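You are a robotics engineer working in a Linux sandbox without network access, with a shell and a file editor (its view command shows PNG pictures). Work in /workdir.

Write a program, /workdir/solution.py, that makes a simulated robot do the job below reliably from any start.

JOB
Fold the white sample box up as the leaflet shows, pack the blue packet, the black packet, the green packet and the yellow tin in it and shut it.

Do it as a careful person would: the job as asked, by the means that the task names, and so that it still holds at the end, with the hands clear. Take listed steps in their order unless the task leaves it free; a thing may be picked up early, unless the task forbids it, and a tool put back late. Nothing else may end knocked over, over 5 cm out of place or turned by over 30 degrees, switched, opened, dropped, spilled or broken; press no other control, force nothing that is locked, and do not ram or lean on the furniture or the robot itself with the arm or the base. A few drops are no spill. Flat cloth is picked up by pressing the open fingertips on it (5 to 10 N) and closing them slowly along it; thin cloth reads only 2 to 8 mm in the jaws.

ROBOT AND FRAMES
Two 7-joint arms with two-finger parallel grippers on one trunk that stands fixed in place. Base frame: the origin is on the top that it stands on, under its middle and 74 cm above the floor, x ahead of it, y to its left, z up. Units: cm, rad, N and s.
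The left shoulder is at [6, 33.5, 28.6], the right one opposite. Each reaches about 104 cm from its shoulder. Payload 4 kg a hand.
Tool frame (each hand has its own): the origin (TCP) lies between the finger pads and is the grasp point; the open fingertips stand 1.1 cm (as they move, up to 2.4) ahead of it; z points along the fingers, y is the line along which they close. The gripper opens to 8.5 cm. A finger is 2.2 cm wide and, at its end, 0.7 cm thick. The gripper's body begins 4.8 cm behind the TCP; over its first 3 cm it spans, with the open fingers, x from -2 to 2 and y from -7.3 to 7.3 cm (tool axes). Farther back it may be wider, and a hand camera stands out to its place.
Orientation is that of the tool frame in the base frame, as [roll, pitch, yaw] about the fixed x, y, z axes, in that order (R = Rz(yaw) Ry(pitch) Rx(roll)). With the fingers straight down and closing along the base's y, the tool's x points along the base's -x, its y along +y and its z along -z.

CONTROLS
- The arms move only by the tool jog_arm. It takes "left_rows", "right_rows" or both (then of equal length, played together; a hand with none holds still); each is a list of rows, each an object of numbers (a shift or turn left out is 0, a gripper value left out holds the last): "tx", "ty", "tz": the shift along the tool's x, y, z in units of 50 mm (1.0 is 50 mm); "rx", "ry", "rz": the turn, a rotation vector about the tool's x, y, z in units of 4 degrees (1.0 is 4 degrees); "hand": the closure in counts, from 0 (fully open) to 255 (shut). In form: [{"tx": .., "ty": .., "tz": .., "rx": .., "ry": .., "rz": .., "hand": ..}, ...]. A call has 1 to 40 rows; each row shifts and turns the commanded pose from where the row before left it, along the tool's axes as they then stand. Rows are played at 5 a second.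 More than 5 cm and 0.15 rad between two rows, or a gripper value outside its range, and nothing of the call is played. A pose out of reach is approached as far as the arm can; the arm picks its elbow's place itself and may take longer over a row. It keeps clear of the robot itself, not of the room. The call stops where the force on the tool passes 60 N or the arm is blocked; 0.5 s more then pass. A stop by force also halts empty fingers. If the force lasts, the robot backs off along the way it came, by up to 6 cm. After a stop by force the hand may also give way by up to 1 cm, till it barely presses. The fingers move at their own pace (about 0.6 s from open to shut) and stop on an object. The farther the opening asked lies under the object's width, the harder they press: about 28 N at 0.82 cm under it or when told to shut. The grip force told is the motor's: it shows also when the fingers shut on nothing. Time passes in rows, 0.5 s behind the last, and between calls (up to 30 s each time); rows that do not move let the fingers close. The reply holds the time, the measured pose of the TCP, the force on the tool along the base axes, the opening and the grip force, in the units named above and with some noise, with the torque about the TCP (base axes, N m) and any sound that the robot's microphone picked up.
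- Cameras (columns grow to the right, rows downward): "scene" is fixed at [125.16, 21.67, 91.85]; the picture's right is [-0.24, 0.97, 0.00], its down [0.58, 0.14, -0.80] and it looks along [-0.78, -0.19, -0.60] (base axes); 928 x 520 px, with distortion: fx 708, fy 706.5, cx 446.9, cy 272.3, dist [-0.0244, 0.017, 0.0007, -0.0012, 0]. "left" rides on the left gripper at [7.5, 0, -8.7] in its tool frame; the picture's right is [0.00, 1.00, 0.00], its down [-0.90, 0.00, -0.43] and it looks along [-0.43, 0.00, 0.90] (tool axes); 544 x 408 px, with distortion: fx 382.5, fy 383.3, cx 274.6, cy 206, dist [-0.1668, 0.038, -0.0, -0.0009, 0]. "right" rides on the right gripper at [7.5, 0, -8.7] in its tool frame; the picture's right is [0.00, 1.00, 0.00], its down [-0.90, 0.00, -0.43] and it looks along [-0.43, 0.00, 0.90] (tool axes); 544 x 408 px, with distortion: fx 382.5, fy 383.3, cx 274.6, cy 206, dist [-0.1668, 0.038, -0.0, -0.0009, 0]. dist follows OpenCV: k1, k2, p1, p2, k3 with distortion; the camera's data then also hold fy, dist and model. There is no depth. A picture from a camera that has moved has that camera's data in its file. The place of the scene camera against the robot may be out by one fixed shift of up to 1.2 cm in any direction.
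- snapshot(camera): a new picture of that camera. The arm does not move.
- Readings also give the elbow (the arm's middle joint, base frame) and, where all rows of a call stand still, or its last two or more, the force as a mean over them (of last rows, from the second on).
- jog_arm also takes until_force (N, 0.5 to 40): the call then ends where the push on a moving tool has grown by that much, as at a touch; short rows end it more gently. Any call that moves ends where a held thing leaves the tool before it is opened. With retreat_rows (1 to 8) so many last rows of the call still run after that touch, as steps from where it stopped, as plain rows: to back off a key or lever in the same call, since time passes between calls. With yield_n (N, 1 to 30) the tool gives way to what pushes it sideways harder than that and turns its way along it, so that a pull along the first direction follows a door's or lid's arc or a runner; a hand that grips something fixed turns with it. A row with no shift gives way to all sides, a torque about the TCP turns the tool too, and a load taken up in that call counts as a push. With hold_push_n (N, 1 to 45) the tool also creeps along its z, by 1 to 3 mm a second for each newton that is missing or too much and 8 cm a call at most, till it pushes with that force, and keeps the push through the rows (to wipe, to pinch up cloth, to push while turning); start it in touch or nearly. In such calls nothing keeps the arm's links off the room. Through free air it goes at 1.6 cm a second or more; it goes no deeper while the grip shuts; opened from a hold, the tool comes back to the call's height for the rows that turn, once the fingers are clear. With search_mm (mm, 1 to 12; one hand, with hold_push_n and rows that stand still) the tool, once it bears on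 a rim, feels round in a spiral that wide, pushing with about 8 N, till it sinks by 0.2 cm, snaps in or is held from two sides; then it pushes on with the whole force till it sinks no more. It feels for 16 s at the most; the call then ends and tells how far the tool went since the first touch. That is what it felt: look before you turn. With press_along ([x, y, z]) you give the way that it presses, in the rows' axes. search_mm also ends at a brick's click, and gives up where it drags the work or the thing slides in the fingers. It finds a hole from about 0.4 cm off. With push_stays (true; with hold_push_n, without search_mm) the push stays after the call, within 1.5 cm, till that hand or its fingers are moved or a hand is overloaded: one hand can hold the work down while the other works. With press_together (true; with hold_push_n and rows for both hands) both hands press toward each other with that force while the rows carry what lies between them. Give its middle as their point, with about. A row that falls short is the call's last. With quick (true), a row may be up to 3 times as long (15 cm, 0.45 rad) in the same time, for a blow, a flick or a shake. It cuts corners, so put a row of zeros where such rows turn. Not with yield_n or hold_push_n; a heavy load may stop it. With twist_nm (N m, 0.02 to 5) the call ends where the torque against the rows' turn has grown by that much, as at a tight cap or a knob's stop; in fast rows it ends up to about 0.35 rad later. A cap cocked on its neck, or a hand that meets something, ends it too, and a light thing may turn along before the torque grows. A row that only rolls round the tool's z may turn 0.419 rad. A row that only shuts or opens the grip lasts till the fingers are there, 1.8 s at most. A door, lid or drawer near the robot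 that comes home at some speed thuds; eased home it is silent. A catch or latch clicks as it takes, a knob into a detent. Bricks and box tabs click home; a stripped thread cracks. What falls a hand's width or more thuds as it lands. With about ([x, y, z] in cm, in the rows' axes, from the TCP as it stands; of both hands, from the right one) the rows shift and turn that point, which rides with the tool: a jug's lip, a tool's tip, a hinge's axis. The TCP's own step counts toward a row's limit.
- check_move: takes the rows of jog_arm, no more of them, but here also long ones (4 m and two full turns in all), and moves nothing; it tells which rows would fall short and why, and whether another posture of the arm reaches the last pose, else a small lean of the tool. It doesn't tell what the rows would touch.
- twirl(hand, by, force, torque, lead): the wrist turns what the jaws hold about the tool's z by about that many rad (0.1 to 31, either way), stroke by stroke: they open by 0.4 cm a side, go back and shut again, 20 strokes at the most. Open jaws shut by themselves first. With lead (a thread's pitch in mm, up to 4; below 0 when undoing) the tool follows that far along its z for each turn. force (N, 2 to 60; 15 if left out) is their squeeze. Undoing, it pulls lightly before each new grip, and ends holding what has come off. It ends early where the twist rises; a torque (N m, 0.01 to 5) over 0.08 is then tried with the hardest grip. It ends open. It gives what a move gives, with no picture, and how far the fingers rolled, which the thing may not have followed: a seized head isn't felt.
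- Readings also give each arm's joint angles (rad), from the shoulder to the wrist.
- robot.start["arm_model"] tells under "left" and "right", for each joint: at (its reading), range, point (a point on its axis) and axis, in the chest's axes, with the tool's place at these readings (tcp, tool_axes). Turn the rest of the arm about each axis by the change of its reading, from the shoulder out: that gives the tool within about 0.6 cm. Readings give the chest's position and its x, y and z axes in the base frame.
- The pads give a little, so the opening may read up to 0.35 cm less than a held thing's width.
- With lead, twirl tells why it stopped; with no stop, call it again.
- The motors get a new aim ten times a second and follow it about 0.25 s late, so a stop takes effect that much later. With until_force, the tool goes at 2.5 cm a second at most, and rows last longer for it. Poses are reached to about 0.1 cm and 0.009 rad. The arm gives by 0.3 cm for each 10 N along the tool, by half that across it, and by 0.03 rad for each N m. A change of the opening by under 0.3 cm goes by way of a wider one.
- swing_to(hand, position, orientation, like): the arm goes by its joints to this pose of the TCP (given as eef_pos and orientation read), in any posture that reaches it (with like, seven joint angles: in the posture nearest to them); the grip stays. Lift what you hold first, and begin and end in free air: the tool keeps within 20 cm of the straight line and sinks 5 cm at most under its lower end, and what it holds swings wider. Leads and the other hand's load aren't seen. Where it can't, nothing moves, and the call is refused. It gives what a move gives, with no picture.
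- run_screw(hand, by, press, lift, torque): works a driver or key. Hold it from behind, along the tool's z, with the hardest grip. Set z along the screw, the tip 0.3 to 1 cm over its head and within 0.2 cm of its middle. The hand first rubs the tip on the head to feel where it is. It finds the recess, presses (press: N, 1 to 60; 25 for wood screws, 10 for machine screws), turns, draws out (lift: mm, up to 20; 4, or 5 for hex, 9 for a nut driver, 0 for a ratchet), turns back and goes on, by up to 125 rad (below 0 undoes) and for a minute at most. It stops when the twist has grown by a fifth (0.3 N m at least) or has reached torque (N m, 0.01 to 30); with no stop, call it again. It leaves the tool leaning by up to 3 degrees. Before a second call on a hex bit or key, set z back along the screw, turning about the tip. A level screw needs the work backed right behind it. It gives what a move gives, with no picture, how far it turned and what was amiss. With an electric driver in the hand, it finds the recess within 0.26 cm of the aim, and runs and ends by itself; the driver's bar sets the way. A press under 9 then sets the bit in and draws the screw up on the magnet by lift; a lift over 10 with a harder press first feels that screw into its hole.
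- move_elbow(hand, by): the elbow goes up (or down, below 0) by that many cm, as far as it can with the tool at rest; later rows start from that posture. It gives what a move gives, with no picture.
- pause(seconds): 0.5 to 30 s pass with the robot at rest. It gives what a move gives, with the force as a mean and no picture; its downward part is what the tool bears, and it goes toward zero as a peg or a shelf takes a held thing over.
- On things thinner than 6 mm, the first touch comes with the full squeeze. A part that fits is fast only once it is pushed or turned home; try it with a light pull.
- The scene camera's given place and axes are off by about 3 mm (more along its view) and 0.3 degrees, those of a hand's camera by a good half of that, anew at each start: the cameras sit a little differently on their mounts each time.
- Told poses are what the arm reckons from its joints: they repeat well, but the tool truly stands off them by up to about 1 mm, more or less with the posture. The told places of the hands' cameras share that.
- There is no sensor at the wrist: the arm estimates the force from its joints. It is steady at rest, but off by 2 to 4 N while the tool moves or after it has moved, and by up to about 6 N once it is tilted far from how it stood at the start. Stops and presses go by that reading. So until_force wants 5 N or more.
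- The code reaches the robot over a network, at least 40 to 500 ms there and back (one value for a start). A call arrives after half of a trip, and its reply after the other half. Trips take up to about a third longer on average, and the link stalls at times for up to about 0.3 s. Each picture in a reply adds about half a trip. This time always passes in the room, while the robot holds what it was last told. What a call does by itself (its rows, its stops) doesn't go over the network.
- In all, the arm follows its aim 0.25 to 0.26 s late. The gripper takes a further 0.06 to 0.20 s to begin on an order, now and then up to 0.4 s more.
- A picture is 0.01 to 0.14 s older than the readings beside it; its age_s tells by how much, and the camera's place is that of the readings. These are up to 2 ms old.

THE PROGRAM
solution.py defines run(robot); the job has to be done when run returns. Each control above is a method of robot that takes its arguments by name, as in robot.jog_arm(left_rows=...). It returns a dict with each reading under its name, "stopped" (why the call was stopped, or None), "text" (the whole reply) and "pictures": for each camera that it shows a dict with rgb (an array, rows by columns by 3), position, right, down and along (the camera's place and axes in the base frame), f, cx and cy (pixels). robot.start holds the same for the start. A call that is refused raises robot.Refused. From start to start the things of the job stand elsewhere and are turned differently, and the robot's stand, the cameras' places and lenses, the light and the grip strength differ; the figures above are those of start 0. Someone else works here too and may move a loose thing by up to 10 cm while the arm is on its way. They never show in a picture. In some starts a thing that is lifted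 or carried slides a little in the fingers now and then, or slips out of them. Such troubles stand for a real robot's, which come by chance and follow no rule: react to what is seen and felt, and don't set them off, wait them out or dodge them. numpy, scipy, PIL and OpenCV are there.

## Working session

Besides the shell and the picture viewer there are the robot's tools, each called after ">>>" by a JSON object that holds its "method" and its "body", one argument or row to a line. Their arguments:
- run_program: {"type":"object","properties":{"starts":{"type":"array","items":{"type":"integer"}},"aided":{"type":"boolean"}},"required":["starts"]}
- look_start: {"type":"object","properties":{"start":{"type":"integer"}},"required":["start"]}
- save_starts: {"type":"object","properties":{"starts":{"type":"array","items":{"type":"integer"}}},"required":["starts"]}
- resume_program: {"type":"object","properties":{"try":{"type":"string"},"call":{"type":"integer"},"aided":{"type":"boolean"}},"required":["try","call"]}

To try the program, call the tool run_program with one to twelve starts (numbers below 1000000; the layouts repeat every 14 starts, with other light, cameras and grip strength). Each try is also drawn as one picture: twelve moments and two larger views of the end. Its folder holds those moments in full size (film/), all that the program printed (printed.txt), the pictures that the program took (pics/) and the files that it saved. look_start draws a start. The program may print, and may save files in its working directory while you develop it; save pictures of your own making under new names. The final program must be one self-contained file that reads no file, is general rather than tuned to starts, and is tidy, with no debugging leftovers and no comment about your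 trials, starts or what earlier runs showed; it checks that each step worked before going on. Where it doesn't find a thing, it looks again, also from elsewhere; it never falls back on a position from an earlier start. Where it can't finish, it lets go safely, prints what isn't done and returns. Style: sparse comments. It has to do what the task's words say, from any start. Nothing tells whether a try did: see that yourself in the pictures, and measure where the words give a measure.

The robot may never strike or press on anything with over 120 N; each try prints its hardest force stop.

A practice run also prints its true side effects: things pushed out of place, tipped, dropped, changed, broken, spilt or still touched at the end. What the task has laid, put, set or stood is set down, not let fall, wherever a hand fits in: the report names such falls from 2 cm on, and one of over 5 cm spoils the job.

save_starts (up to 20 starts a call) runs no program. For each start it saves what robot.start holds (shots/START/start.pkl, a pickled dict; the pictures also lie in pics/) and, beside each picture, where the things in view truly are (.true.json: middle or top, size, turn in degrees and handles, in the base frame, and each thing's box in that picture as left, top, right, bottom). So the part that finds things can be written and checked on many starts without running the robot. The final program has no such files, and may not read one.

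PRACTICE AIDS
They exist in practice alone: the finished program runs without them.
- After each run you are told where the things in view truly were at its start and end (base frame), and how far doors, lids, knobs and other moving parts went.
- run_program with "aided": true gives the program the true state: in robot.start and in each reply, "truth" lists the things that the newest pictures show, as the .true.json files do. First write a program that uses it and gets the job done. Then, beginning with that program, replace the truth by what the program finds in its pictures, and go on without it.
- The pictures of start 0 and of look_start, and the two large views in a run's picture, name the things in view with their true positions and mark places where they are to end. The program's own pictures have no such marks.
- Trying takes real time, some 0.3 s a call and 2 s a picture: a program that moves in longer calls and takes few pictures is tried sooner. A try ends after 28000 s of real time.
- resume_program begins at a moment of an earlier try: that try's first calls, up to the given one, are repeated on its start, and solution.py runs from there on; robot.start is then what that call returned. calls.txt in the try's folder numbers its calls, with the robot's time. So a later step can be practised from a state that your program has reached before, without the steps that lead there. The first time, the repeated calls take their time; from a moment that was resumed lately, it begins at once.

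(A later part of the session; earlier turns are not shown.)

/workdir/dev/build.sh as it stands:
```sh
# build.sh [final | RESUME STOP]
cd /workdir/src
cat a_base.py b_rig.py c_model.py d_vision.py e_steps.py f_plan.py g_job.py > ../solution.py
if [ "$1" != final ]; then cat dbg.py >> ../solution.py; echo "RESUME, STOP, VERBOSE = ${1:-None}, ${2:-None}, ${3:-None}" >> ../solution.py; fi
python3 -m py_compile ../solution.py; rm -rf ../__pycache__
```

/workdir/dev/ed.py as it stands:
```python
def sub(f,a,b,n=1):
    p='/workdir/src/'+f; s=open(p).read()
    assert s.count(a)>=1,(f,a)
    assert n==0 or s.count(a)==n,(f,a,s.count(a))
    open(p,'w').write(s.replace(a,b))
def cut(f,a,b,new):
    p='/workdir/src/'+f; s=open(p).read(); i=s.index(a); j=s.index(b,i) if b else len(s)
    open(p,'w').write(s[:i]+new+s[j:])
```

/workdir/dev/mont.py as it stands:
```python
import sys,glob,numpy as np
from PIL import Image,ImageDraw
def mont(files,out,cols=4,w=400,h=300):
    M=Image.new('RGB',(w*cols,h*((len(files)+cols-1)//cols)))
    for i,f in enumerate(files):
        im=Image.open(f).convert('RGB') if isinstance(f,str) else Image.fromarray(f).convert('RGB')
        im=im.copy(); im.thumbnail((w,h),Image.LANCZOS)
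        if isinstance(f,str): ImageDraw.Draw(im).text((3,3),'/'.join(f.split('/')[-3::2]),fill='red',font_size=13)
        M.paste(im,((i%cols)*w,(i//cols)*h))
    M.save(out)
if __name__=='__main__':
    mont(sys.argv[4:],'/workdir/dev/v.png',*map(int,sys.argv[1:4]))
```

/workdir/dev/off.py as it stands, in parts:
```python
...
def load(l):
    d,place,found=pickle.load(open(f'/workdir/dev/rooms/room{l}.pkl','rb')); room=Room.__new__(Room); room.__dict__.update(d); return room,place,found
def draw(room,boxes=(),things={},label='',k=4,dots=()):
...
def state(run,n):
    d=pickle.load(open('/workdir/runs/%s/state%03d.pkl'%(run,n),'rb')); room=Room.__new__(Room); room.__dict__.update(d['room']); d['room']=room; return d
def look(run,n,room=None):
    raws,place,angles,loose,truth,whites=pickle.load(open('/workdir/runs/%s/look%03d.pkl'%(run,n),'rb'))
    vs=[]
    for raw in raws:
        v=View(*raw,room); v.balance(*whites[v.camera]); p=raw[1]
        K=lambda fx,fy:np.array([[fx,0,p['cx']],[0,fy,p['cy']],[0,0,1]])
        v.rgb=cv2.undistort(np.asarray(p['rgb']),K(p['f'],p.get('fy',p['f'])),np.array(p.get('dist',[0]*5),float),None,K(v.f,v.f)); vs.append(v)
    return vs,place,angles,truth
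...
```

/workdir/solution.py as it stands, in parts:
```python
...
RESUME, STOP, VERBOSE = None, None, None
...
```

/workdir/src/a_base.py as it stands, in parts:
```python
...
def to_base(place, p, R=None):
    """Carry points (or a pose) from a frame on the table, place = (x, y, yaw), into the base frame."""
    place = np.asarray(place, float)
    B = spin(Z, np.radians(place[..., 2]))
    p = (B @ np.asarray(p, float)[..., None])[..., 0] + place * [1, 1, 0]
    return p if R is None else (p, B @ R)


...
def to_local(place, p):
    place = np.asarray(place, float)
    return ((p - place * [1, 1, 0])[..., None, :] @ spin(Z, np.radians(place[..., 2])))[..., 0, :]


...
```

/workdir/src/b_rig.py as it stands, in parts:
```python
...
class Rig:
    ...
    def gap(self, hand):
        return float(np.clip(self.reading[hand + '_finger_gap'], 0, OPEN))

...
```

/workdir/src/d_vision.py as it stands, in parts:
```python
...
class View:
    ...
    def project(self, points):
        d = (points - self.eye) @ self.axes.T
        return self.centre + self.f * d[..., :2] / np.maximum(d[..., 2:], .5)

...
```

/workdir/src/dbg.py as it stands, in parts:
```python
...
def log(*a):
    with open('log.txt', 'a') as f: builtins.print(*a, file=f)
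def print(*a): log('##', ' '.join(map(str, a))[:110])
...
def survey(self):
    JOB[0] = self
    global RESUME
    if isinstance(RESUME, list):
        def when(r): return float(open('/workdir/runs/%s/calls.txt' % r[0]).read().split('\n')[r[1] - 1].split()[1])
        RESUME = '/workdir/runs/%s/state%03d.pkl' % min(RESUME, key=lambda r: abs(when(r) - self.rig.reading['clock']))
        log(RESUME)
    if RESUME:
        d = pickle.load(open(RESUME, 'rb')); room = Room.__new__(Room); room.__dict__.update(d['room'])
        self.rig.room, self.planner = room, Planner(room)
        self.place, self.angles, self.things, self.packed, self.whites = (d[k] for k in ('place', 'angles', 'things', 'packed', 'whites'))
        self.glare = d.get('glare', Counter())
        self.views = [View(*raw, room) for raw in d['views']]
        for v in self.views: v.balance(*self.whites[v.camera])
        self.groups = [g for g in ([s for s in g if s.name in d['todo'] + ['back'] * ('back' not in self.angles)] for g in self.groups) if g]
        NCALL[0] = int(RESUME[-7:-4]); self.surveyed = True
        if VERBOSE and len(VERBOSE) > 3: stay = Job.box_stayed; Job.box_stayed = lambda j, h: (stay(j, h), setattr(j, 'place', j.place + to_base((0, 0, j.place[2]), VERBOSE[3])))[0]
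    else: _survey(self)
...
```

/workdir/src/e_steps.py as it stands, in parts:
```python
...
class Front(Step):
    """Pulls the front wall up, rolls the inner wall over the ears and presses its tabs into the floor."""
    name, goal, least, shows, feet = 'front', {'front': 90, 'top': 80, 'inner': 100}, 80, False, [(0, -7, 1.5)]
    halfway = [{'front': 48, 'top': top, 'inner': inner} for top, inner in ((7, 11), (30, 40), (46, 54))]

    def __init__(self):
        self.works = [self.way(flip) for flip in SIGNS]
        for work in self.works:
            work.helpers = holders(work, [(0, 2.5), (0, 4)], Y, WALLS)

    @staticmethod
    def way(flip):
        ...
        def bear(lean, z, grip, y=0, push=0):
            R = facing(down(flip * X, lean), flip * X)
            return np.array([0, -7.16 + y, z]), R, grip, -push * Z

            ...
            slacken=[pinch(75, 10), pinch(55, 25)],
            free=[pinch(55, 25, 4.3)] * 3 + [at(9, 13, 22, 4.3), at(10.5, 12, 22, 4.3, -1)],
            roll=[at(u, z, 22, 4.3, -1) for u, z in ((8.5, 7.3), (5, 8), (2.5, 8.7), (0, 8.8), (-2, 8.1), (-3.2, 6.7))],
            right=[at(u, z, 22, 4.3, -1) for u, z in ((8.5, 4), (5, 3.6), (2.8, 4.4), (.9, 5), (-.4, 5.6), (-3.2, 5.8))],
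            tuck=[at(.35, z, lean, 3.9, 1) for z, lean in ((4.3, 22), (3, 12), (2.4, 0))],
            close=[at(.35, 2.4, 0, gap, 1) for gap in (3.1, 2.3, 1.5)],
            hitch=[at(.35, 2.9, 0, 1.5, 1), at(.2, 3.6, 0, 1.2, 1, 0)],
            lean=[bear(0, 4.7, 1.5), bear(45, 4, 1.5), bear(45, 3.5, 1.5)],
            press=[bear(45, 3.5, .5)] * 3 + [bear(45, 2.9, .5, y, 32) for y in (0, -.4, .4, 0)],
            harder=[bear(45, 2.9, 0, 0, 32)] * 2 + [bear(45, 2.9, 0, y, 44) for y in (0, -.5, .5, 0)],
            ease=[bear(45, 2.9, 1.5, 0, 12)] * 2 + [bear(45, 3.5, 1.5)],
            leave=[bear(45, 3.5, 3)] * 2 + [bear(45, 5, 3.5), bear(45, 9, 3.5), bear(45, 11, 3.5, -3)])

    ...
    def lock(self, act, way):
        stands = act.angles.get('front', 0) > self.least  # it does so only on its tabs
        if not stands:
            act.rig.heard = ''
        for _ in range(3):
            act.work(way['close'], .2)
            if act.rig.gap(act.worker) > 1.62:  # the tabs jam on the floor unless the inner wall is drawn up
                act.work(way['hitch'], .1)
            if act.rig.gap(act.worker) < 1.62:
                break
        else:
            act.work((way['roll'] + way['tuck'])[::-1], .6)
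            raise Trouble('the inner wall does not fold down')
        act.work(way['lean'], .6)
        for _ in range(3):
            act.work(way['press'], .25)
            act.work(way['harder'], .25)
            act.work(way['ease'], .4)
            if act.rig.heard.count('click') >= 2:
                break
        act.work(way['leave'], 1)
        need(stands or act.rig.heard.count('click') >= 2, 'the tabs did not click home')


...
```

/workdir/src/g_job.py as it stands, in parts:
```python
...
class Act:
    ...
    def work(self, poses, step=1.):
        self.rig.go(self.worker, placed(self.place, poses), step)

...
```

```bash
cd /workdir; grep -v "^   found\|hover False" runs/082_start225/log.txt | awk '/FOLD inner/{p=1} /^\[228/{p=0} p' | cut -c1-190; sed -n 194,260p runs/082_start225/calls.txt | awk '{printf "%s:%s:%s ", $1,$2,substr($4,1,4)}'; cd dev; cat > t54.py <<'E'
exec(open('off.py').read())
ims=[]
for n in (194,228,259,301,364):
    vs,place,angles,truth=look('082_start225',n)
    v=vs[-1]; c=v.project(to_base(place,(0,-7,3)))
    ims.append(cv2.putText(cv2.resize(cv2.getRectSubPix(v.rgb,(260,240),(float(c[0]),float(c[1]))),None,fx=2,fy=2),str(n),(5,20),0,.7,(255,0,0),2))
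    print(n,{nm:a for nm,a in angles.items() if isinstance(nm,str)},{k:t['now'] for k,t in truth.items() if 'now' in t and ('front' in k or 'side' in k or 'wall' in k)})
d=state('082_start225',194); im=draw(d['room'],[(d['place'],d['angles'])],d['things']); ims.append(cv2.resize(im,(520,480)))
cv2.imwrite('v.png',np.vstack([np.hstack(ims[:3]),np.hstack(ims[3:])])[...,::-1])
E
python3 t54.py
```

```text
[180 502s 501r] FOLD inner right 0 24
   settle 0.00 bears 0.92
   look at [ 26.1 -42.9  20. ] err [ 0.08 -0.19] 0.0 m0.99 n1 inner=18 | iw=19 wt=1
[194 537s 527r] FOLD front right 0 4
     >> 218 jog_arm stopped in row 9 (right hand): the force on the tool passed its limit at 66 N (the readings are from after the stop)
## Setback: the right hand stopped: stopped in row 9 (right hand): the force on the tool passed its limit at 66 N
   look at [ 26.1 -40.8  20.4] err [-0.14 -0.25] -0.6 m0.98 n2 front=36 | fw=51 iw=30 wt=6
194:537.1:snap 195:543.1:jog_ 196:544.2:move 197:544.4:snap 198:545.5:jog_ 199:549.1:jog_ 200:549.9:jog_ 201:552.5:jog_ 202:555.1:jog_ 203:556.3:jog_ 204:560.4:jog_ 205:564.8:jog_ 206:567.4:paus 207:569.2:jog_ 208:570.6:jog_ 209:574.5:jog_ 210:575.9:jog_ 211:577.1:jog_ 212:582.5:jog_ 213:585.6:jog_ 214:588.1:jog_ 215:592.5:jog_ 216:595.9:jog_ 217:599.7:jog_ 218:602.0:jog_ 219:603.2:paus 220:604.6:jog_ 221:606.0:jog_ 222:607.4:jog_ 223:608.8:jog_ 224:615.1:jog_ 225:617.6:jog_ 226:617.7:snap 227:623.6:jog_ 228:623.8:snap 229:633.0:jog_ 230:633.2:snap 231:634.3:jog_ 232:637.9:jog_ 233:638.7:jog_ 234:641.6:jog_ 235:644.1:jog_ 236:644.9:jog_ 237:646.2:jog_ 238:651.2:jog_ 239:653.9:jog_ 240:656.4:jog_ 241:664.8:jog_ 242:666.1:jog_ 243:667.9:jog_ 244:676.1:jog_ 245:677.2:jog_ 246:679.0:jog_ 247:687.2:jog_ 248:694.8:jog_ 249:695.9:paus 250:697.5:jog_ 251:699.2:jog_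 252:701.1:jog_ 253:702.6:jog_ 254:711.4:jog_ 255:712.7:jog_ 256:715.1:jog_ 257:715.2:snap 258:721.1:jog_ 259:721.2:snap 260:738.7:jog_ 194 {'inner': 18} {'left front ear': 86.8, 'left side': 83.8, 'back wall': 0.1, 'wall top': 1.2, 'inner wall': 18.8, 'right side': 85.7, 'front wall': 0.0, 'right front ear': 86.4}
228 {'inner': 40, 'front': 36, 'top': 30} {'left front ear': 86.9, 'left side': 83.6, 'back wall': -0.0, 'wall top': 5.6, 'inner wall': 30.5, 'right side': 84.9, 'front wall': 51.1, 'right front ear': 86.6}
259 {'inner': 40, 'front': 49, 'top': 30} {'left front ear': 86.8, 'left side': 83.3, 'back wall': 0.0, 'wall top': 6.5, 'inner wall': 45.6, 'right side': 84.3, 'front wall': 51.5, 'right front ear': 86.6}
301 {'inner': 40, 'front': 50, 'top': 30} {'left front ear': 86.9, 'left side': 83.0, 'back wall': 0.0, 'wall top': 6.5, 'inner wall': 47.6, 'right side': 85.0, 'front wall': 51.4, 'right front ear': 86.6}
364 {'inner': 40, 'front': 50, 'top': 30} {'left front ear': 86.9, 'left side': 85.4, 'back wall': -0.0, 'wall top': 6.5, 'inner wall': 55.5, 'right side': 85.3, 'front wall': 51.5, 'right front ear': 86.6}
```

View /workdir/dev/v.png

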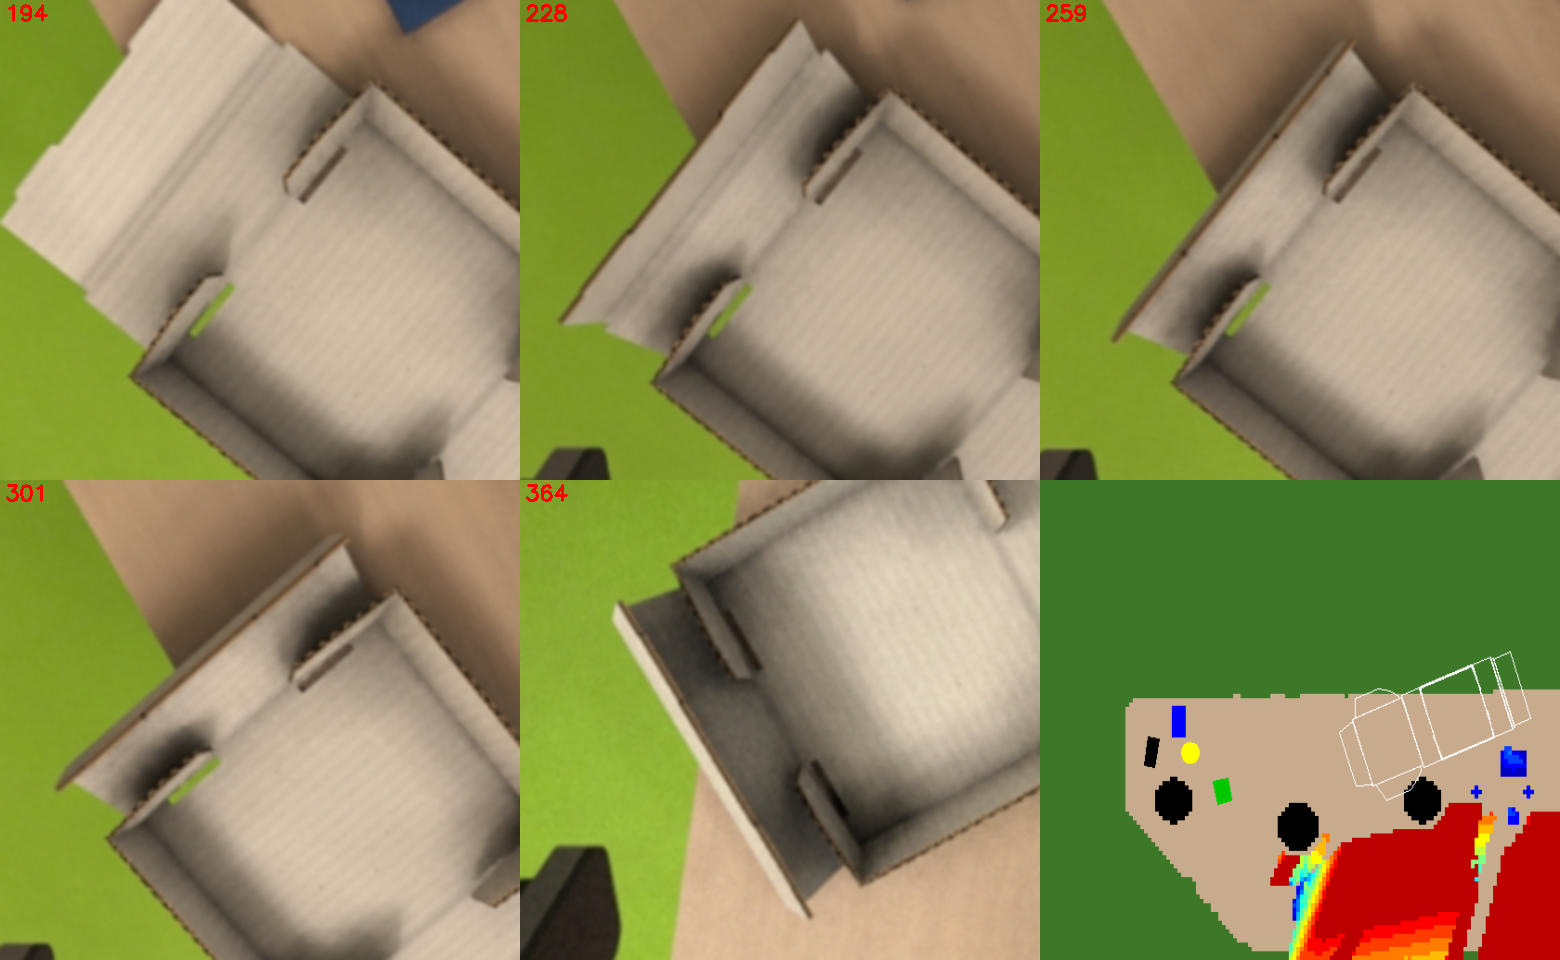

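```bash
cd /workdir/dev; cat > t55.py <<'E'
exec(open('off.py').read())
import glob,os,re
rows=[]
for run in sorted(glob.glob('/workdir/runs/0[678]*')):
    if not os.path.exists(run+'/log.txt'): continue
    L=open(run+'/log.txt').read().split('\n')
    idx=[i for i,l in enumerate(L) if 'FOLD front' in l]
    for k,i in enumerate(idx):
        n=int(L[i][1:].split()[0]); nxt=[l for l in L[i+1:] if l.startswith('[')]
        if not nxt or not os.path.exists(run+'/look%03d.pkl'%n): continue
        m=int(nxt[0][1:].split()[0])
        if m-n<10 or not os.path.exists(run+'/look%03d.pkl'%m): continue
        a=pickle.load(open(run+'/look%03d.pkl'%n,'rb')); b=pickle.load(open(run+'/look%03d.pkl'%m,'rb'))
        if 'inside' not in a[4]: continue
        ta,tb=a[4]['inside'],b[4]['inside']; pl=np.r_[ta['top'][:2],ta['yaw']]
        d=to_local(pl,np.array(tb['top']))[:2]; tp=to_base(pl,(0,-.17,0)); e=to_local(pl,a[1]*[1,1,0])[:2]+(0,.17)
        rows.append((d[1],os.path.basename(run),k,' '.join(L[i].split()[-3:]),d[0],e,[a[4].get(s,{}).get('now',0) for s in('left side','right side','left front ear','right front ear','inner wall')],b[4]['front wall']['now'],b[4]['wall top']['now']))
rows.sort(key=lambda r:-r[0]); print(len(rows), np.percentile([r[0] for r in rows],[10,50,90]))
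for r in rows[:16]: print('%.1f'%r[0],*r[1:4],'%.1f'%r[4],*r[5:])
print(np.percentile([min(r[6][:2]) for r in rows],[0,10,50,90]), np.percentile([r[5][1] for r in rows],[0,10,50,90,100]))
E
python3 t55.py
```

```text
63 [-0.1   0.    0.51]
3.2 082_start225 1 right 0 4 -0.2 [-0.14 -0.25] [83.6, 84.9, 86.9, 86.6, 30.5] 51.5 6.5
2.7 082_start225 2 right 0 0 -0.0 [-0.13 -0.15] [83.2, 85.7, 86.8, 86.6, 45.6] 51.4 6.5
2.0 082_start225 0 right 0 4 0.9 [ 0.08 -0.19] [83.8, 85.7, 86.8, 86.4, 18.8] 51.1 5.6
1.9 082_start225 3 right 1 0 0.0 [0.34 0.06] [86.0, 85.6, 86.8, 86.3, 47.4] 51.5 6.5
0.6 069_start172 6 right 1 2 -0.1 [0.1 0.1] [86.4, 85.9, 84.7, 85.6, 49.3] 43.9 48.5
0.6 069_start172 4 right 1 2 0.0 [0.08 0.07] [86.4, 85.9, 85.3, 86.5, 49.3] 43.6 48.4
0.5 069_start177 0 left 0 0 -0.5 [-0.01  0.52] [85.7, 85.3, 88.3, 88.3, 18.0] 89.5 83.9
0.5 069_start172 2 right 1 2 -0.1 [0.06 0.26] [86.1, 85.8, 86.1, 87.2, 49.4] 42.2 48.4
0.3 061_start162 0 right 0 0 -0.5 [0.21 0.05] [85.6, 85.7, 85.8, 86.8, 13.1] 89.5 83.7
0.3 074_start194 0 left 1 1 0.5 [0.11 0.05] [85.1, 84.6, 86.8, 87.3, 14.2] 89.5 82.8
0.3 079_start196 0 left 1 2 -0.2 [0.27 0.36] [85.8, 82.6, 86.2, 88.2, 16.4] 46.5 1.4
0.2 069_start176 0 right 0 0 -0.6 [0.25 0.03] [85.8, 85.7, 85.6, 85.5, 9.7] 89.5 84.2
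0.2 069_start179 0 right 0 4 -0.3 [0.22 0.11] [86.0, 85.7, 85.2, 86.8, 16.3] 89.5 82.3
0.2 069_start172 3 right 1 2 0.0 [0.05 0.01] [86.4, 86.0, 84.6, 84.7, 49.3] 44.2 48.4
0.2 074_start186 0 right 1 2 0.2 [0.25 0.01] [85.8, 85.4, 84.8, 86.9, 13.7] 89.4 87.4
0.2 061_start159 0 right 0 0 -0.2 [0.02 0.3 ] [85.3, 85.9, 84.2, 88.2, 11.9] 89.5 81.0
[80.9  83.34 85.3  85.9 ] [-0.25 -0.2   0.01  0.29  0.52]
```

```bash
cd /workdir/src; python3 - <<'E'
exec(open('../dev/ed.py').read())
sub('e_steps.py',"((7, 11), (30, 40), (46, 54))","((7, 11), (7, 42), (30, 44), (46, 54))")
E
cd /workdir; sh dev/build.sh "'/workdir/runs/082_start225/state194.pkl'" "'front'" "(('front',),('ear','wing','back','lid'),2)"
```

```text
(no output)
```

>>> {"method": "resume_program", "body": {
  "try": "runs/082_start225",
  "call": 194,
  "aided": true
}}

```text
start 225: the program ran to its end; ended at 628 s after 46 calls; force stops 0; side effects: none; picture: runs/083_start225/film.png
truly, at the start (base frame, cm): white sample box middle [17.0, -4.1, 0.2], turned -160.0 degrees; blue packet middle [24.3, 20.4, 1.0], turned 63.0 degrees; white sample box inside top [17.1, -4.2, 0.3], turned -160.0 degrees; black packet middle [17.2, 39.5, 0.9], turned 168.0 degrees; green packet middle [8.2, 20.2, 1.0], turned -164.0 degrees; yellow tin middle [17.1, 29.1, 0.9], turned 103.0 degrees; white sample box left side middle [27.5, -0.2, 0.2], turned to -0.0 degrees (shut 90.0, open 0.0); white sample box left back ear middle [31.1, -9.7, 0.2], turned to 0.0 degrees (shut 90.0, open 0.0); white sample box left front ear middle [23.9, 9.4, 0.2], turned to -0.0 degrees (shut 90.0, open 0.0); white sample box left lid wing middle [33.6, -19.5, 0.2], turned to -0.0 degrees (shut 90.0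, open 0.0); white sample box back wall middle [20.6, -13.7, 0.2], turned to -0.0 degrees (shut 90.0, open 0.0); white sample box front wall middle [13.5, 5.5, 0.2], turned to -0.0 degrees (shut 90.0, open 0.0); white sample box wall top middle [12.4, 8.2, 0.2], turned to -0.0 degrees (shut 90.0, open 0.0); white sample box lid middle [24.0, -22.7, 0.2], turned to -0.0 degrees (shut 90.0, open 0.0); white sample box inner wall middle [11.4, 10.9, 0.2], turned to -0.0 degrees (shut 90.0, open 0.0); white sample box right side middle [6.5, -8.0, 0.2], turned to -0.0 degrees (shut 90.0, open 0.0)
truly, at the end (base frame, cm): white sample box middle [26.0, -42.9, 0.2], turned 20.0 degrees; blue packet middle [24.0, 31.9, 1.0], turned 0.0 degrees; white sample box inside top [26.0, -42.7, 0.3], turned 20.0 degrees; black packet middle [17.2, 39.5, 0.9], turned 168.0 degrees; green packet middle [8.2, 20.2, 1.0], turned -164.0 degrees; yellow tin middle [17.1, 29.1, 0.9], turned 103.0 degrees; white sample box right side middle [34.2, -39.9, 2.7], turned to 89.1 degrees (shut 90.0, open 0.0); white sample box wall top middle [28.5, -49.8, 5.3], turned to 86.8 degrees (shut 90.0, open 0.0); white sample box right back ear middle [29.0, -33.7, 2.7], turned to 83.6 degrees (shut 90.0, open 0.0); white sample box inner wall middle [28.4, -49.4, 2.8], turned to 92.4 degrees (shut 90.0, open 0.0); white sample box front wall middle [28.6, -50.1, 2.7], turned to 89.4 degrees (shut 90.0, open 0.0); white sample box left back ear middle [18.0, -37.8, 2.7], turned to 86.2 degrees (shut 90.0, open 0.0); white sample box left side middle [17.9, -45.8, 2.7], turned to 89.1 degrees (shut 90.0, open 0.0); white sample box back wall middle [22.6, -33.2, 0.2], turned to 0.3 degrees (shut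 90.0, open 0.0); white sample box right lid wing middle [28.7, -20.4, 0.2], turned to 0.3 degrees (shut 90.0, open 0.0)
truly, parts that move: white sample box left side turns from 90 (shut) to 0 (open) degrees: -0 at the start, -0 to 147 on the way, 89.1 at the end; white sample box left back ear turns from 90 (shut) to 0 (open) degrees: 0 at the start, -28.4 to 155.2 on the way, 86.2 at the end; white sample box left front ear turns from 90 (shut) to 0 (open) degrees: -0 at the start, -28.5 to 156.5 on the way, 89.6 at the end; white sample box left lid wing turns from 90 (shut) to 0 (open) degrees: -0 at the start, -0 to 0.3 on the way, 0.3 at the end; white sample box back wall turns from 90 (shut) to 0 (open) degrees: -0 at the start, -0.4 to 2.5 on the way, 0.3 at the end; white sample box front wall turns from 90 (shut) to 0 (open) degrees: -0 at the start, -0.1 to 90.6 on the way, 89.4 at the end; white sample box wall top turns from 90 (shut) to 0 (open) degrees: -0 at the start, -2.1 to 86.8 on the way, 86.8 at the end; white sample box lid turns from 90 (shut) to 0 (open) degrees: -0 at the start, -0.4 to 0.2 on the way, -0.4 at the end
```

```bash
cd /workdir; cat runs/083*/log.txt | cut -c1-200
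```

```text
[194 537s 388r] FOLD front right 0 4
      204 [scoop][1: r p [ -0.   -18.22   3.42] lag [ 0.    0.09 -0.07] F [-2.  1. -0.] gap 4.51 | iw=19 ls=84 rs=86 wt=1 | [-0.08  0.19] 0 z0.3
      206 [scoop][2: r p [  0.   -15.2    4.57] lag [-0.    0.12 -0.04] F [ 3. -2.  1.] gap 0.30 | fw=2 iw=49 ls=84 rs=86 wt=13 | [-0.08  0.19] 0 z0.3
      208 [pull] r p [ 0.08 -7.56 10.38] lag [-0.08  0.31 -0.3 ] F [-0. -4.  9.] gap 0.30 | fw=85 iw=13 ls=84 rs=85 wt=-1 | [0.01 0.16] 0 z0.3
      211 [slacken] r p [  0.04 -12.98   8.76] lag [-0.04  0.1  -0.04] F [-3.  0.  2.] gap 0.30 | fw=52 iw=15 ls=84 rs=85 wt=-2 | [0.01 0.16] 0 z0.3
      214 [free] r p [ -0.01 -21.09  13.19] lag [0.01 0.12 0.03] F [0. 2. 0.] gap 4.29 | fw=45 iw=18 ls=84 rs=85 wt=-1 | [0.01 0.16] 0 z0.3
      217 [:1] r p [  0.08 -19.05   8.55] lag [-0.08  0.08 -0.03] F [-2.  0.  1.] gap 4.29 | fw=45 iw=18 ls=84 rs=85 wt=-1 | [0.01 0.16] 0 z0.3
      219 [1:] r p [ 0.02 -7.37  8.05] lag [-0.02  0.1  -0.13] F [-4.  0.  4.] gap 4.33 | fw=91 iw=57 ls=84 rs=85 wt=15 | [-0.02  0.06] 0 z0.3
      221 [tuck] r p [ 0.03 -6.06  4.85] lag [-0.03  0.   -0.21] F [-0.  1.  9.] gap 3.92 | fw=90 iw=119 ls=84 rs=85 wt=16 | [-0.02  0.06] 0 z0.3
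      223 [close] r p [ 0.02 -6.93  4.84] lag [-0.02 -0.33 -0.03] F [1. 8. 1.] gap 1.66 | fw=90 iw=123 ls=87 rs=87 wt=41 | [-0.02  0.06] 0 z0.3
      225 [hitch] r p [-0.01 -7.15  5.66] lag [ 0.01 -0.11  0.35] F [ -0.   3. -11.] gap 0.93 | fw=91 iw=122 ls=88 rs=88 wt=56 | [-0.02  0.06] 0 z0.6
      227 [lean] r p [ 0.19 -7.17  3.63] lag [-0.19  0.01 -0.13] F [1. 3. 4.] gap 1.55 | fw=90 iw=122 ls=88 rs=88 wt=50 | [-0.02  0.06] 0 z0.3
      229 [press] r p [ 0.14 -7.33  3.16] lag [-0.09  0.25 -1.45] F [ 4. -1. 39.] gap 0.93 | fw=90 iw=118 ls=88 rs=88 wt=62 | [-0.02  0.06] 0 z0.3
      231 [harder] r p [ 0.15 -7.31  2.95] lag [-0.07  0.26 -1.71] F [ 0. -2. 46.] gap 0.93 | fw=90 iw=106 ls=89 rs=89 wt=74 | [-0.02  0.06] 0 z0.3
     >> 232 jog_arm heard: click, click
      233 [ease] r p [ 0.03 -7.26  3.55] lag [-0.03  0.1  -0.05] F [-0.  1.  0.] gap 1.52 | fw=89 iw=92 ls=89 rs=89 wt=87 | [-0.02  0.06] 0 z0.3
      235 [leave] r p [  0.02 -10.21  11.03] lag [-0.02  0.05 -0.03] F [-1.  1. -0.] gap 3.51 | fw=89 iw=92 ls=89 rs=89 wt=87 | [-0.02  0.06] 0 z0.3
   look at [ 26.3 -43.   20.2] err [ 0.17 -0.19] 0.2 m0.98 n1 front=90 | fw=89 iw=92 wt=87
## The box is folded, packed and shut.
END 495r fw=89 iw=92 lbe=86 lfe=90 ls=89 rbe=84 rfe=90 rs=89 wt=87
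```

```bash
cd /workdir/runs; grep -h "\[press\]" 0[4-8]*/log.txt | grep "iw=" | grep -v " l=" | sed 's/.*gap \([0-9.]*\) |\(.*\)|.*/\1 \2/' | sort | cut -c1-70 | head -30; cd ../src; python3 - <<'E'
exec(open('../dev/ed.py').read())
sub('e_steps.py',"""            press=[bear(45, 3.5, .5)] * 3 + [bear(45, 2.9, .5, y, 32) for y in (0, -.4, .4, 0)],
""","""            grip=[bear(45, 3.5, .5)] * 3,
            press=[bear(45, 2.9, .5, y, 32) for y in (0, -.4, .4, 0)],
""")
sub('e_steps.py',"""        for _ in range(3):
            act.work(way['press'], .25)
""","""        for _ in range(3):
            act.work(way['grip'])
            if act.rig.gap(act.worker) < .7:  # the doubled wall is not between the fingers
                break
            act.work(way['press'], .25)
""")
sub('dbg.py',"(stay(j, h), setattr(j, 'place', j.place + to_base((0, 0, j.place[2]), VERBOSE[3])))[0]","(stay(j, h), setattr(j, 'place', j.place + (j.planner.doubts.total() == 0) * to_base((0, 0, j.place[2]), VERBOSE[3])))[0]")
E
cd /workdir; sh dev/build.sh "'/workdir/runs/082_start225/state194.pkl'" "'front'" "(('front',),('ear','wing','back','lid'),4,(-.9,-2,0),('1:','tuck','close','lean','grip','leave'))"
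```

```text
0.91  fw=90 iw=116 lfe=90 ls=88 rfe=90 rs=88 wt=63 
0.91  fw=90 iw=117 wt=62 
0.91  fw=90 iw=117 wt=63 
0.91  fw=90 iw=118 lbe=86 lfe=90 rbe=85 rfe=90 wt=62 
0.93  fw=90 iw=118 ls=88 rs=88 wt=62 
0.96  fw=90 iw=97 wt=83 
0.99  fw=90 iw=100 lfe=90 ls=89 rfe=90 rs=89 wt=80 
1.08  fw=90 iw=108 lfe=90 ls=88 rfe=90 rs=88 wt=70 
```

>>> {"method": "resume_program", "body": {
  "try": "runs/082_start225",
  "call": 194,
  "aided": true
}}

```text
start 225: the program ran to its end; ended at 715 s after 81 calls; force stops 0; side effects: none; picture: runs/084_start225/film.png
truly, at the start (base frame, cm): white sample box middle [17.0, -4.1, 0.2], turned -160.0 degrees; blue packet middle [24.3, 20.4, 1.0], turned 63.0 degrees; white sample box inside top [17.1, -4.2, 0.3], turned -160.0 degrees; black packet middle [17.2, 39.5, 0.9], turned 168.0 degrees; green packet middle [8.2, 20.2, 1.0], turned -164.0 degrees; yellow tin middle [17.1, 29.1, 0.9], turned 103.0 degrees; white sample box left side middle [27.5, -0.2, 0.2], turned to -0.0 degrees (shut 90.0, open 0.0); white sample box left back ear middle [31.1, -9.7, 0.2], turned to 0.0 degrees (shut 90.0, open 0.0); white sample box left front ear middle [23.9, 9.4, 0.2], turned to -0.0 degrees (shut 90.0, open 0.0); white sample box left lid wing middle [33.6, -19.5, 0.2], turned to -0.0 degrees (shut 90.0, open 0.0); white sample box back wall middle [20.6, -13.7, 0.2], turned to -0.0 degrees (shut 90.0, open 0.0); white sample box front wall middle [13.5, 5.5, 0.2], turned to -0.0 degrees (shut 90.0, open 0.0); white sample box wall top middle [12.4, 8.2, 0.2], turned to -0.0 degrees (shut 90.0, open 0.0); white sample box lid middle [24.0, -22.7, 0.2], turned to -0.0 degrees (shut 90.0,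 open 0.0); white sample box inner wall middle [11.4, 10.9, 0.2], turned to -0.0 degrees (shut 90.0, open 0.0); white sample box right side middle [6.5, -8.0, 0.2], turned to -0.0 degrees (shut 90.0, open 0.0)
truly, at the end (base frame, cm): white sample box middle [25.8, -42.9, 0.2], turned 19.0 degrees; blue packet middle [24.0, 31.9, 1.0], turned 0.0 degrees; white sample box inside top [25.7, -42.7, 0.3], turned 19.0 degrees; black packet middle [17.2, 39.5, 0.9], turned 168.0 degrees; green packet middle [8.2, 20.2, 1.0], turned -164.0 degrees; yellow tin middle [17.1, 29.1, 0.9], turned 103.0 degrees; white sample box right side middle [34.0, -40.0, 2.7], turned to 89.0 degrees (shut 90.0, open 0.0); white sample box wall top middle [28.2, -49.8, 5.3], turned to 84.2 degrees (shut 90.0, open 0.0); white sample box right back ear middle [28.8, -33.7, 2.8], turned to 83.4 degrees (shut 90.0, open 0.0); white sample box inner wall middle [28.1, -49.5, 2.8], turned to 94.9 degrees (shut 90.0, open 0.0); white sample box front wall middle [28.3, -50.1, 2.7], turned to 89.5 degrees (shut 90.0, open 0.0); white sample box left back ear middle [17.8, -37.7, 2.8], turned to 86.1 degrees (shut 90.0, open 0.0); white sample box left side middle [17.6, -45.8, 2.7], turned to 89.0 degrees (shut 90.0, open 0.0); white sample box back wall middle [22.4, -33.2, 0.2], turned to 0.3 degrees (shut 90.0, open 0.0); white sample box right lid wing middle [28.7, -20.4, 0.2], turned to 0.3 degrees (shut 90.0, open 0.0)
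truly, parts that move: white sample box left side turns from 90 (shut) to 0 (open) degrees: -0 at the start, -0 to 89 on the way, 89 at the end; white sample box left back ear turns from 90 (shut) to 0 (open) degrees: 0 at the start, 0 to 86.3 on the way, 86.1 at the end; white sample box left front ear turns from 90 (shut) to 0 (open) degrees: -0 at the start, -0 to 91.3 on the way, 89.6 at the end; white sample box left lid wing turns from 90 (shut) to 0 (open) degrees: -0 at the start, -0 to -0 on the way, -0 at the end; white sample box back wall turns from 90 (shut) to 0 (open) degrees: -0 at the start, -0 to 3.1 on the way, 0.3 at the end; white sample box front wall turns from 90 (shut) to 0 (open) degrees: -0 at the start, -0.1 to 90.6 on the way, 89.5 at the end; white sample box wall top turns from 90 (shut) to 0 (open) degrees: -0 at the start, -2.3 to 84.2 on the way, 84.2 at the end; white sample box lid turns from 90 (shut) to 0 (open) degrees: -0 at the start, -0.4 to -0 on the way, -0.4 at the end
```

```bash
cd /workdir; cat runs/084*/log.txt | cut -c1-180
```

```text
[194 537s 1r] FOLD front right 0 4
      204 [scoop][1: r p [  0.   -18.12   3.42] lag [-0.   -0.01 -0.07] F [-0.  1.  1.] gap 4.51 | iw=19 ls=84 rs=86 wt=1 | [0.91 2.16] 0 z0.3
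      205 act.work(way['scoop'][2: r p [  0.05 -16.     5.1 ] lag [-0.05  0.93 -0.57] F [ -1. -13.   8.] gap 0.37
      207 act.work(way['pull'], .6 r p [ 0.03 -7.28 10.1 ] lag [-0.03  0.03 -0.02] F [ 0.  1. -0.] gap 0.00
      209 act.work(way['slacken'], r p [ -0.08 -12.88   8.7 ] lag [ 0.08 -0.01  0.02] F [-2.  1. -0.] gap 0.00
   press left F [-3. -1. -1.] miss [ 0.12 -0.17  2.14]
      213 act.work(way['free'], 1. r p [ -0.08 -20.93  13.12] lag [ 0.08 -0.05  0.1 ] F [-1.  1. -0.] gap 4.37
   press left F [-2. -1.  4.] miss [-0.02  0.12  0.01]
      215 act.work(roll[:1], 2) r p [ -0.02 -18.91   8.46] lag [ 0.02 -0.06  0.06] F [-1.  2.  0.] gap 4.37
      217 [1:] r p [-0.03 -7.23  7.85] lag [ 0.03 -0.04  0.07] F [-1.  1. -1.] gap 4.37 | fw=11 iw=32 ls=84 rs=86 | [0.78 2.1 ] 0 z0.3
      219 [tuck] r p [ 0.01 -6.03  4.57] lag [-0.01 -0.03  0.07] F [-1.  1.  2.] gap 3.96 | fw=11 iw=32 ls=84 rs=86 | [0.78 2.1 ] 0 z0.3
      221 [close] r p [-0.01 -7.2   4.8 ] lag [ 0.01 -0.06  0.01] F [-2. -0. -1.] gap 1.44 | fw=11 iw=32 ls=84 rs=86 | [0.78 2.1 ] 0 z0.3
      223 [lean] r p [-0.03 -7.12  3.47] lag [ 0.03 -0.04  0.03] F [-1.  0.  2.] gap 1.44 | fw=11 iw=32 ls=84 rs=86 | [0.78 2.1 ] 0 z0.3
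      225 [grip]) r p [-0.06 -7.12  3.46] lag [ 0.06 -0.04  0.04] F [1. 1. 2.] gap 0.52 | fw=11 iw=32 ls=84 rs=86 | [0.78 2.1 ] 0 z0.3
      227 [leave] r p [ -0.07 -10.1   10.98] lag [ 0.07 -0.06  0.02] F [1. 2. 0.] gap 3.51 | fw=11 iw=32 ls=83 rs=86 | [0.78 2.1 ] 0 z0.3
## Setback: the tabs did not click home
   look at [ 25.7 -42.8  19.4] err [-0.06 -0.01] -0.6 m0.98 n2 front=21 | fw=11 iw=32
[237 623s 89r] FOLD front right 0 4
      246 [scoop][1: r p [  0.06 -18.11   3.33] lag [-0.06 -0.02  0.02] F [-1.  1.  0.] gap 4.51 | fw=8 iw=28 ls=83 rs=86 | [0.06 0.01] 1 z0.3
      247 act.work(way['scoop'][2: r p [  0.04 -14.86   4.48] lag [-0.04 -0.21  0.05] F [-1.  3. -0.] gap 0.30
      248 act.work(way['pull'], .6 r p [ 0.08 -7.3  10.08] lag [-0.08  0.05 -0.  ] F [-3. -6. -6.] gap 0.30
      250 act.work(way['slacken'], r p [  0.03 -12.66   8.57] lag [-0.03 -0.23  0.15] F [-0.  3. -6.] gap 0.33
      252 act.work(way['free'], 1. r p [  0.07 -20.84  13.18] lag [-0.07 -0.13  0.04] F [-1.  1.  2.] gap 4.29
      254 act.work(roll[:1], 2) r p [  0.11 -18.9    8.53] lag [-0.11 -0.07 -0.01] F [-0.  1. -1.] gap 4.29
      256 [1:] r p [ 0.05 -7.24  7.99] lag [-0.05 -0.03 -0.07] F [-2. -3.  2.] gap 4.33 | fw=91 iw=63 ls=83 rs=85 wt=13 | [ 0.09 -0.21] 1 z0.3
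      258 [tuck] r p [ 0.08 -6.08  4.95] lag [-0.08  0.02 -0.31] F [-1.  0. 11.] gap 3.85 | fw=90 iw=113 ls=84 rs=85 wt=21 | [ 0.09 -0.21] 1 z0.3
      260 [close] r p [ 0.08 -6.98  4.91] lag [-0.08 -0.28 -0.1 ] F [1. 4. 7.] gap 2.07 | fw=90 iw=122 ls=86 rs=86 wt=36 | [ 0.09 -0.21] 1 z0.3
      261 act.work(way['hitch'], . r p [ 0.07 -7.3   5.67] lag [-0.07  0.04  0.34] F [ -3.  -4. -10.] gap 0.93
      263 [lean] r p [ 0.19 -7.19  3.68] lag [-0.19  0.03 -0.18] F [ 1. -1.  5.] gap 1.59 | fw=90 iw=122 ls=88 rs=88 wt=48 | [-0.01 -0.18] -0 z0.3
      265 [grip]) r p [ 0.18 -7.49  3.64] lag [-0.18  0.33 -0.14] F [ 2. -8.  4.] gap 0.93 | fw=91 iw=121 ls=88 rs=88 wt=58 | [-0.01 -0.18] -0 z0.3
      266 act.work(way['press'], . r p [ 0.17 -7.45  3.15] lag [-0.11  0.36 -1.44] F [ 2. -9. 37.] gap 0.93
      267 act.work(way['harder'],  r p [ 0.18 -7.44  2.99] lag [-0.09  0.37 -1.74] F [-0. -8. 48.] gap 0.93
     >> 268 jog_arm heard: click, click
      268 act.work(way['ease'], .4 r p [ 0.06 -7.18  3.44] lag [-0.06  0.02  0.06] F [ 3.  0. -3.] gap 1.55
      270 [leave] r p [  0.06 -10.06  11.01] lag [-0.06 -0.1  -0.01] F [ 1.  2. -1.] gap 3.55 | fw=90 iw=95 ls=89 rs=89 wt=84 | [ 0.02 -0.08] -0 z0.3
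   look at [ 26.1 -42.9  20. ] err [ 0.3  -0.16] 1.0 m0.98 n1 front=89 | fw=90 iw=95 wt=84
## The box is folded, packed and shut.
END 186r fw=90 iw=95 lbe=86 lfe=90 ls=89 rbe=83 rfe=90 rs=89 wt=84
```

```bash
cd /workdir; cat dev/build.sh; sh dev/build.sh final; wc solution.py; awk '{ if (length($0) > 120) print FILENAME": "FNR": "length($0) }' solution.py | head -30; python3 -m pyflakes solution.py 2>/dev/null | head
```

```text
# build.sh [final | RESUME STOP]
cd /workdir/src
cat a_base.py b_rig.py c_model.py d_vision.py e_steps.py f_plan.py g_job.py > ../solution.py
if [ "$1" != final ]; then cat dbg.py >> ../solution.py; echo "RESUME, STOP, VERBOSE = ${1:-None}, ${2:-None}, ${3:-None}" >> ../solution.py; fi
python3 -m py_compile ../solution.py; rm -rf ../__pycache__
  2131  13082 106368 solution.py
solution.py: 374: 129
solution.py: 491: 121
solution.py: 608: 123
solution.py: 659: 126
solution.py: 670: 121
solution.py: 760: 122
solution.py: 788: 128
solution.py: 797: 125
solution.py: 845: 133
solution.py: 874: 122
solution.py: 915: 127
solution.py: 1094: 122
solution.py: 1131: 122
solution.py: 1137: 121
solution.py: 1252: 121
solution.py: 1331: 123
solution.py: 1335: 125
solution.py: 1448: 131
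solution.py: 1463: 124
solution.py: 1915: 121
solution.py: 1970: 121
```

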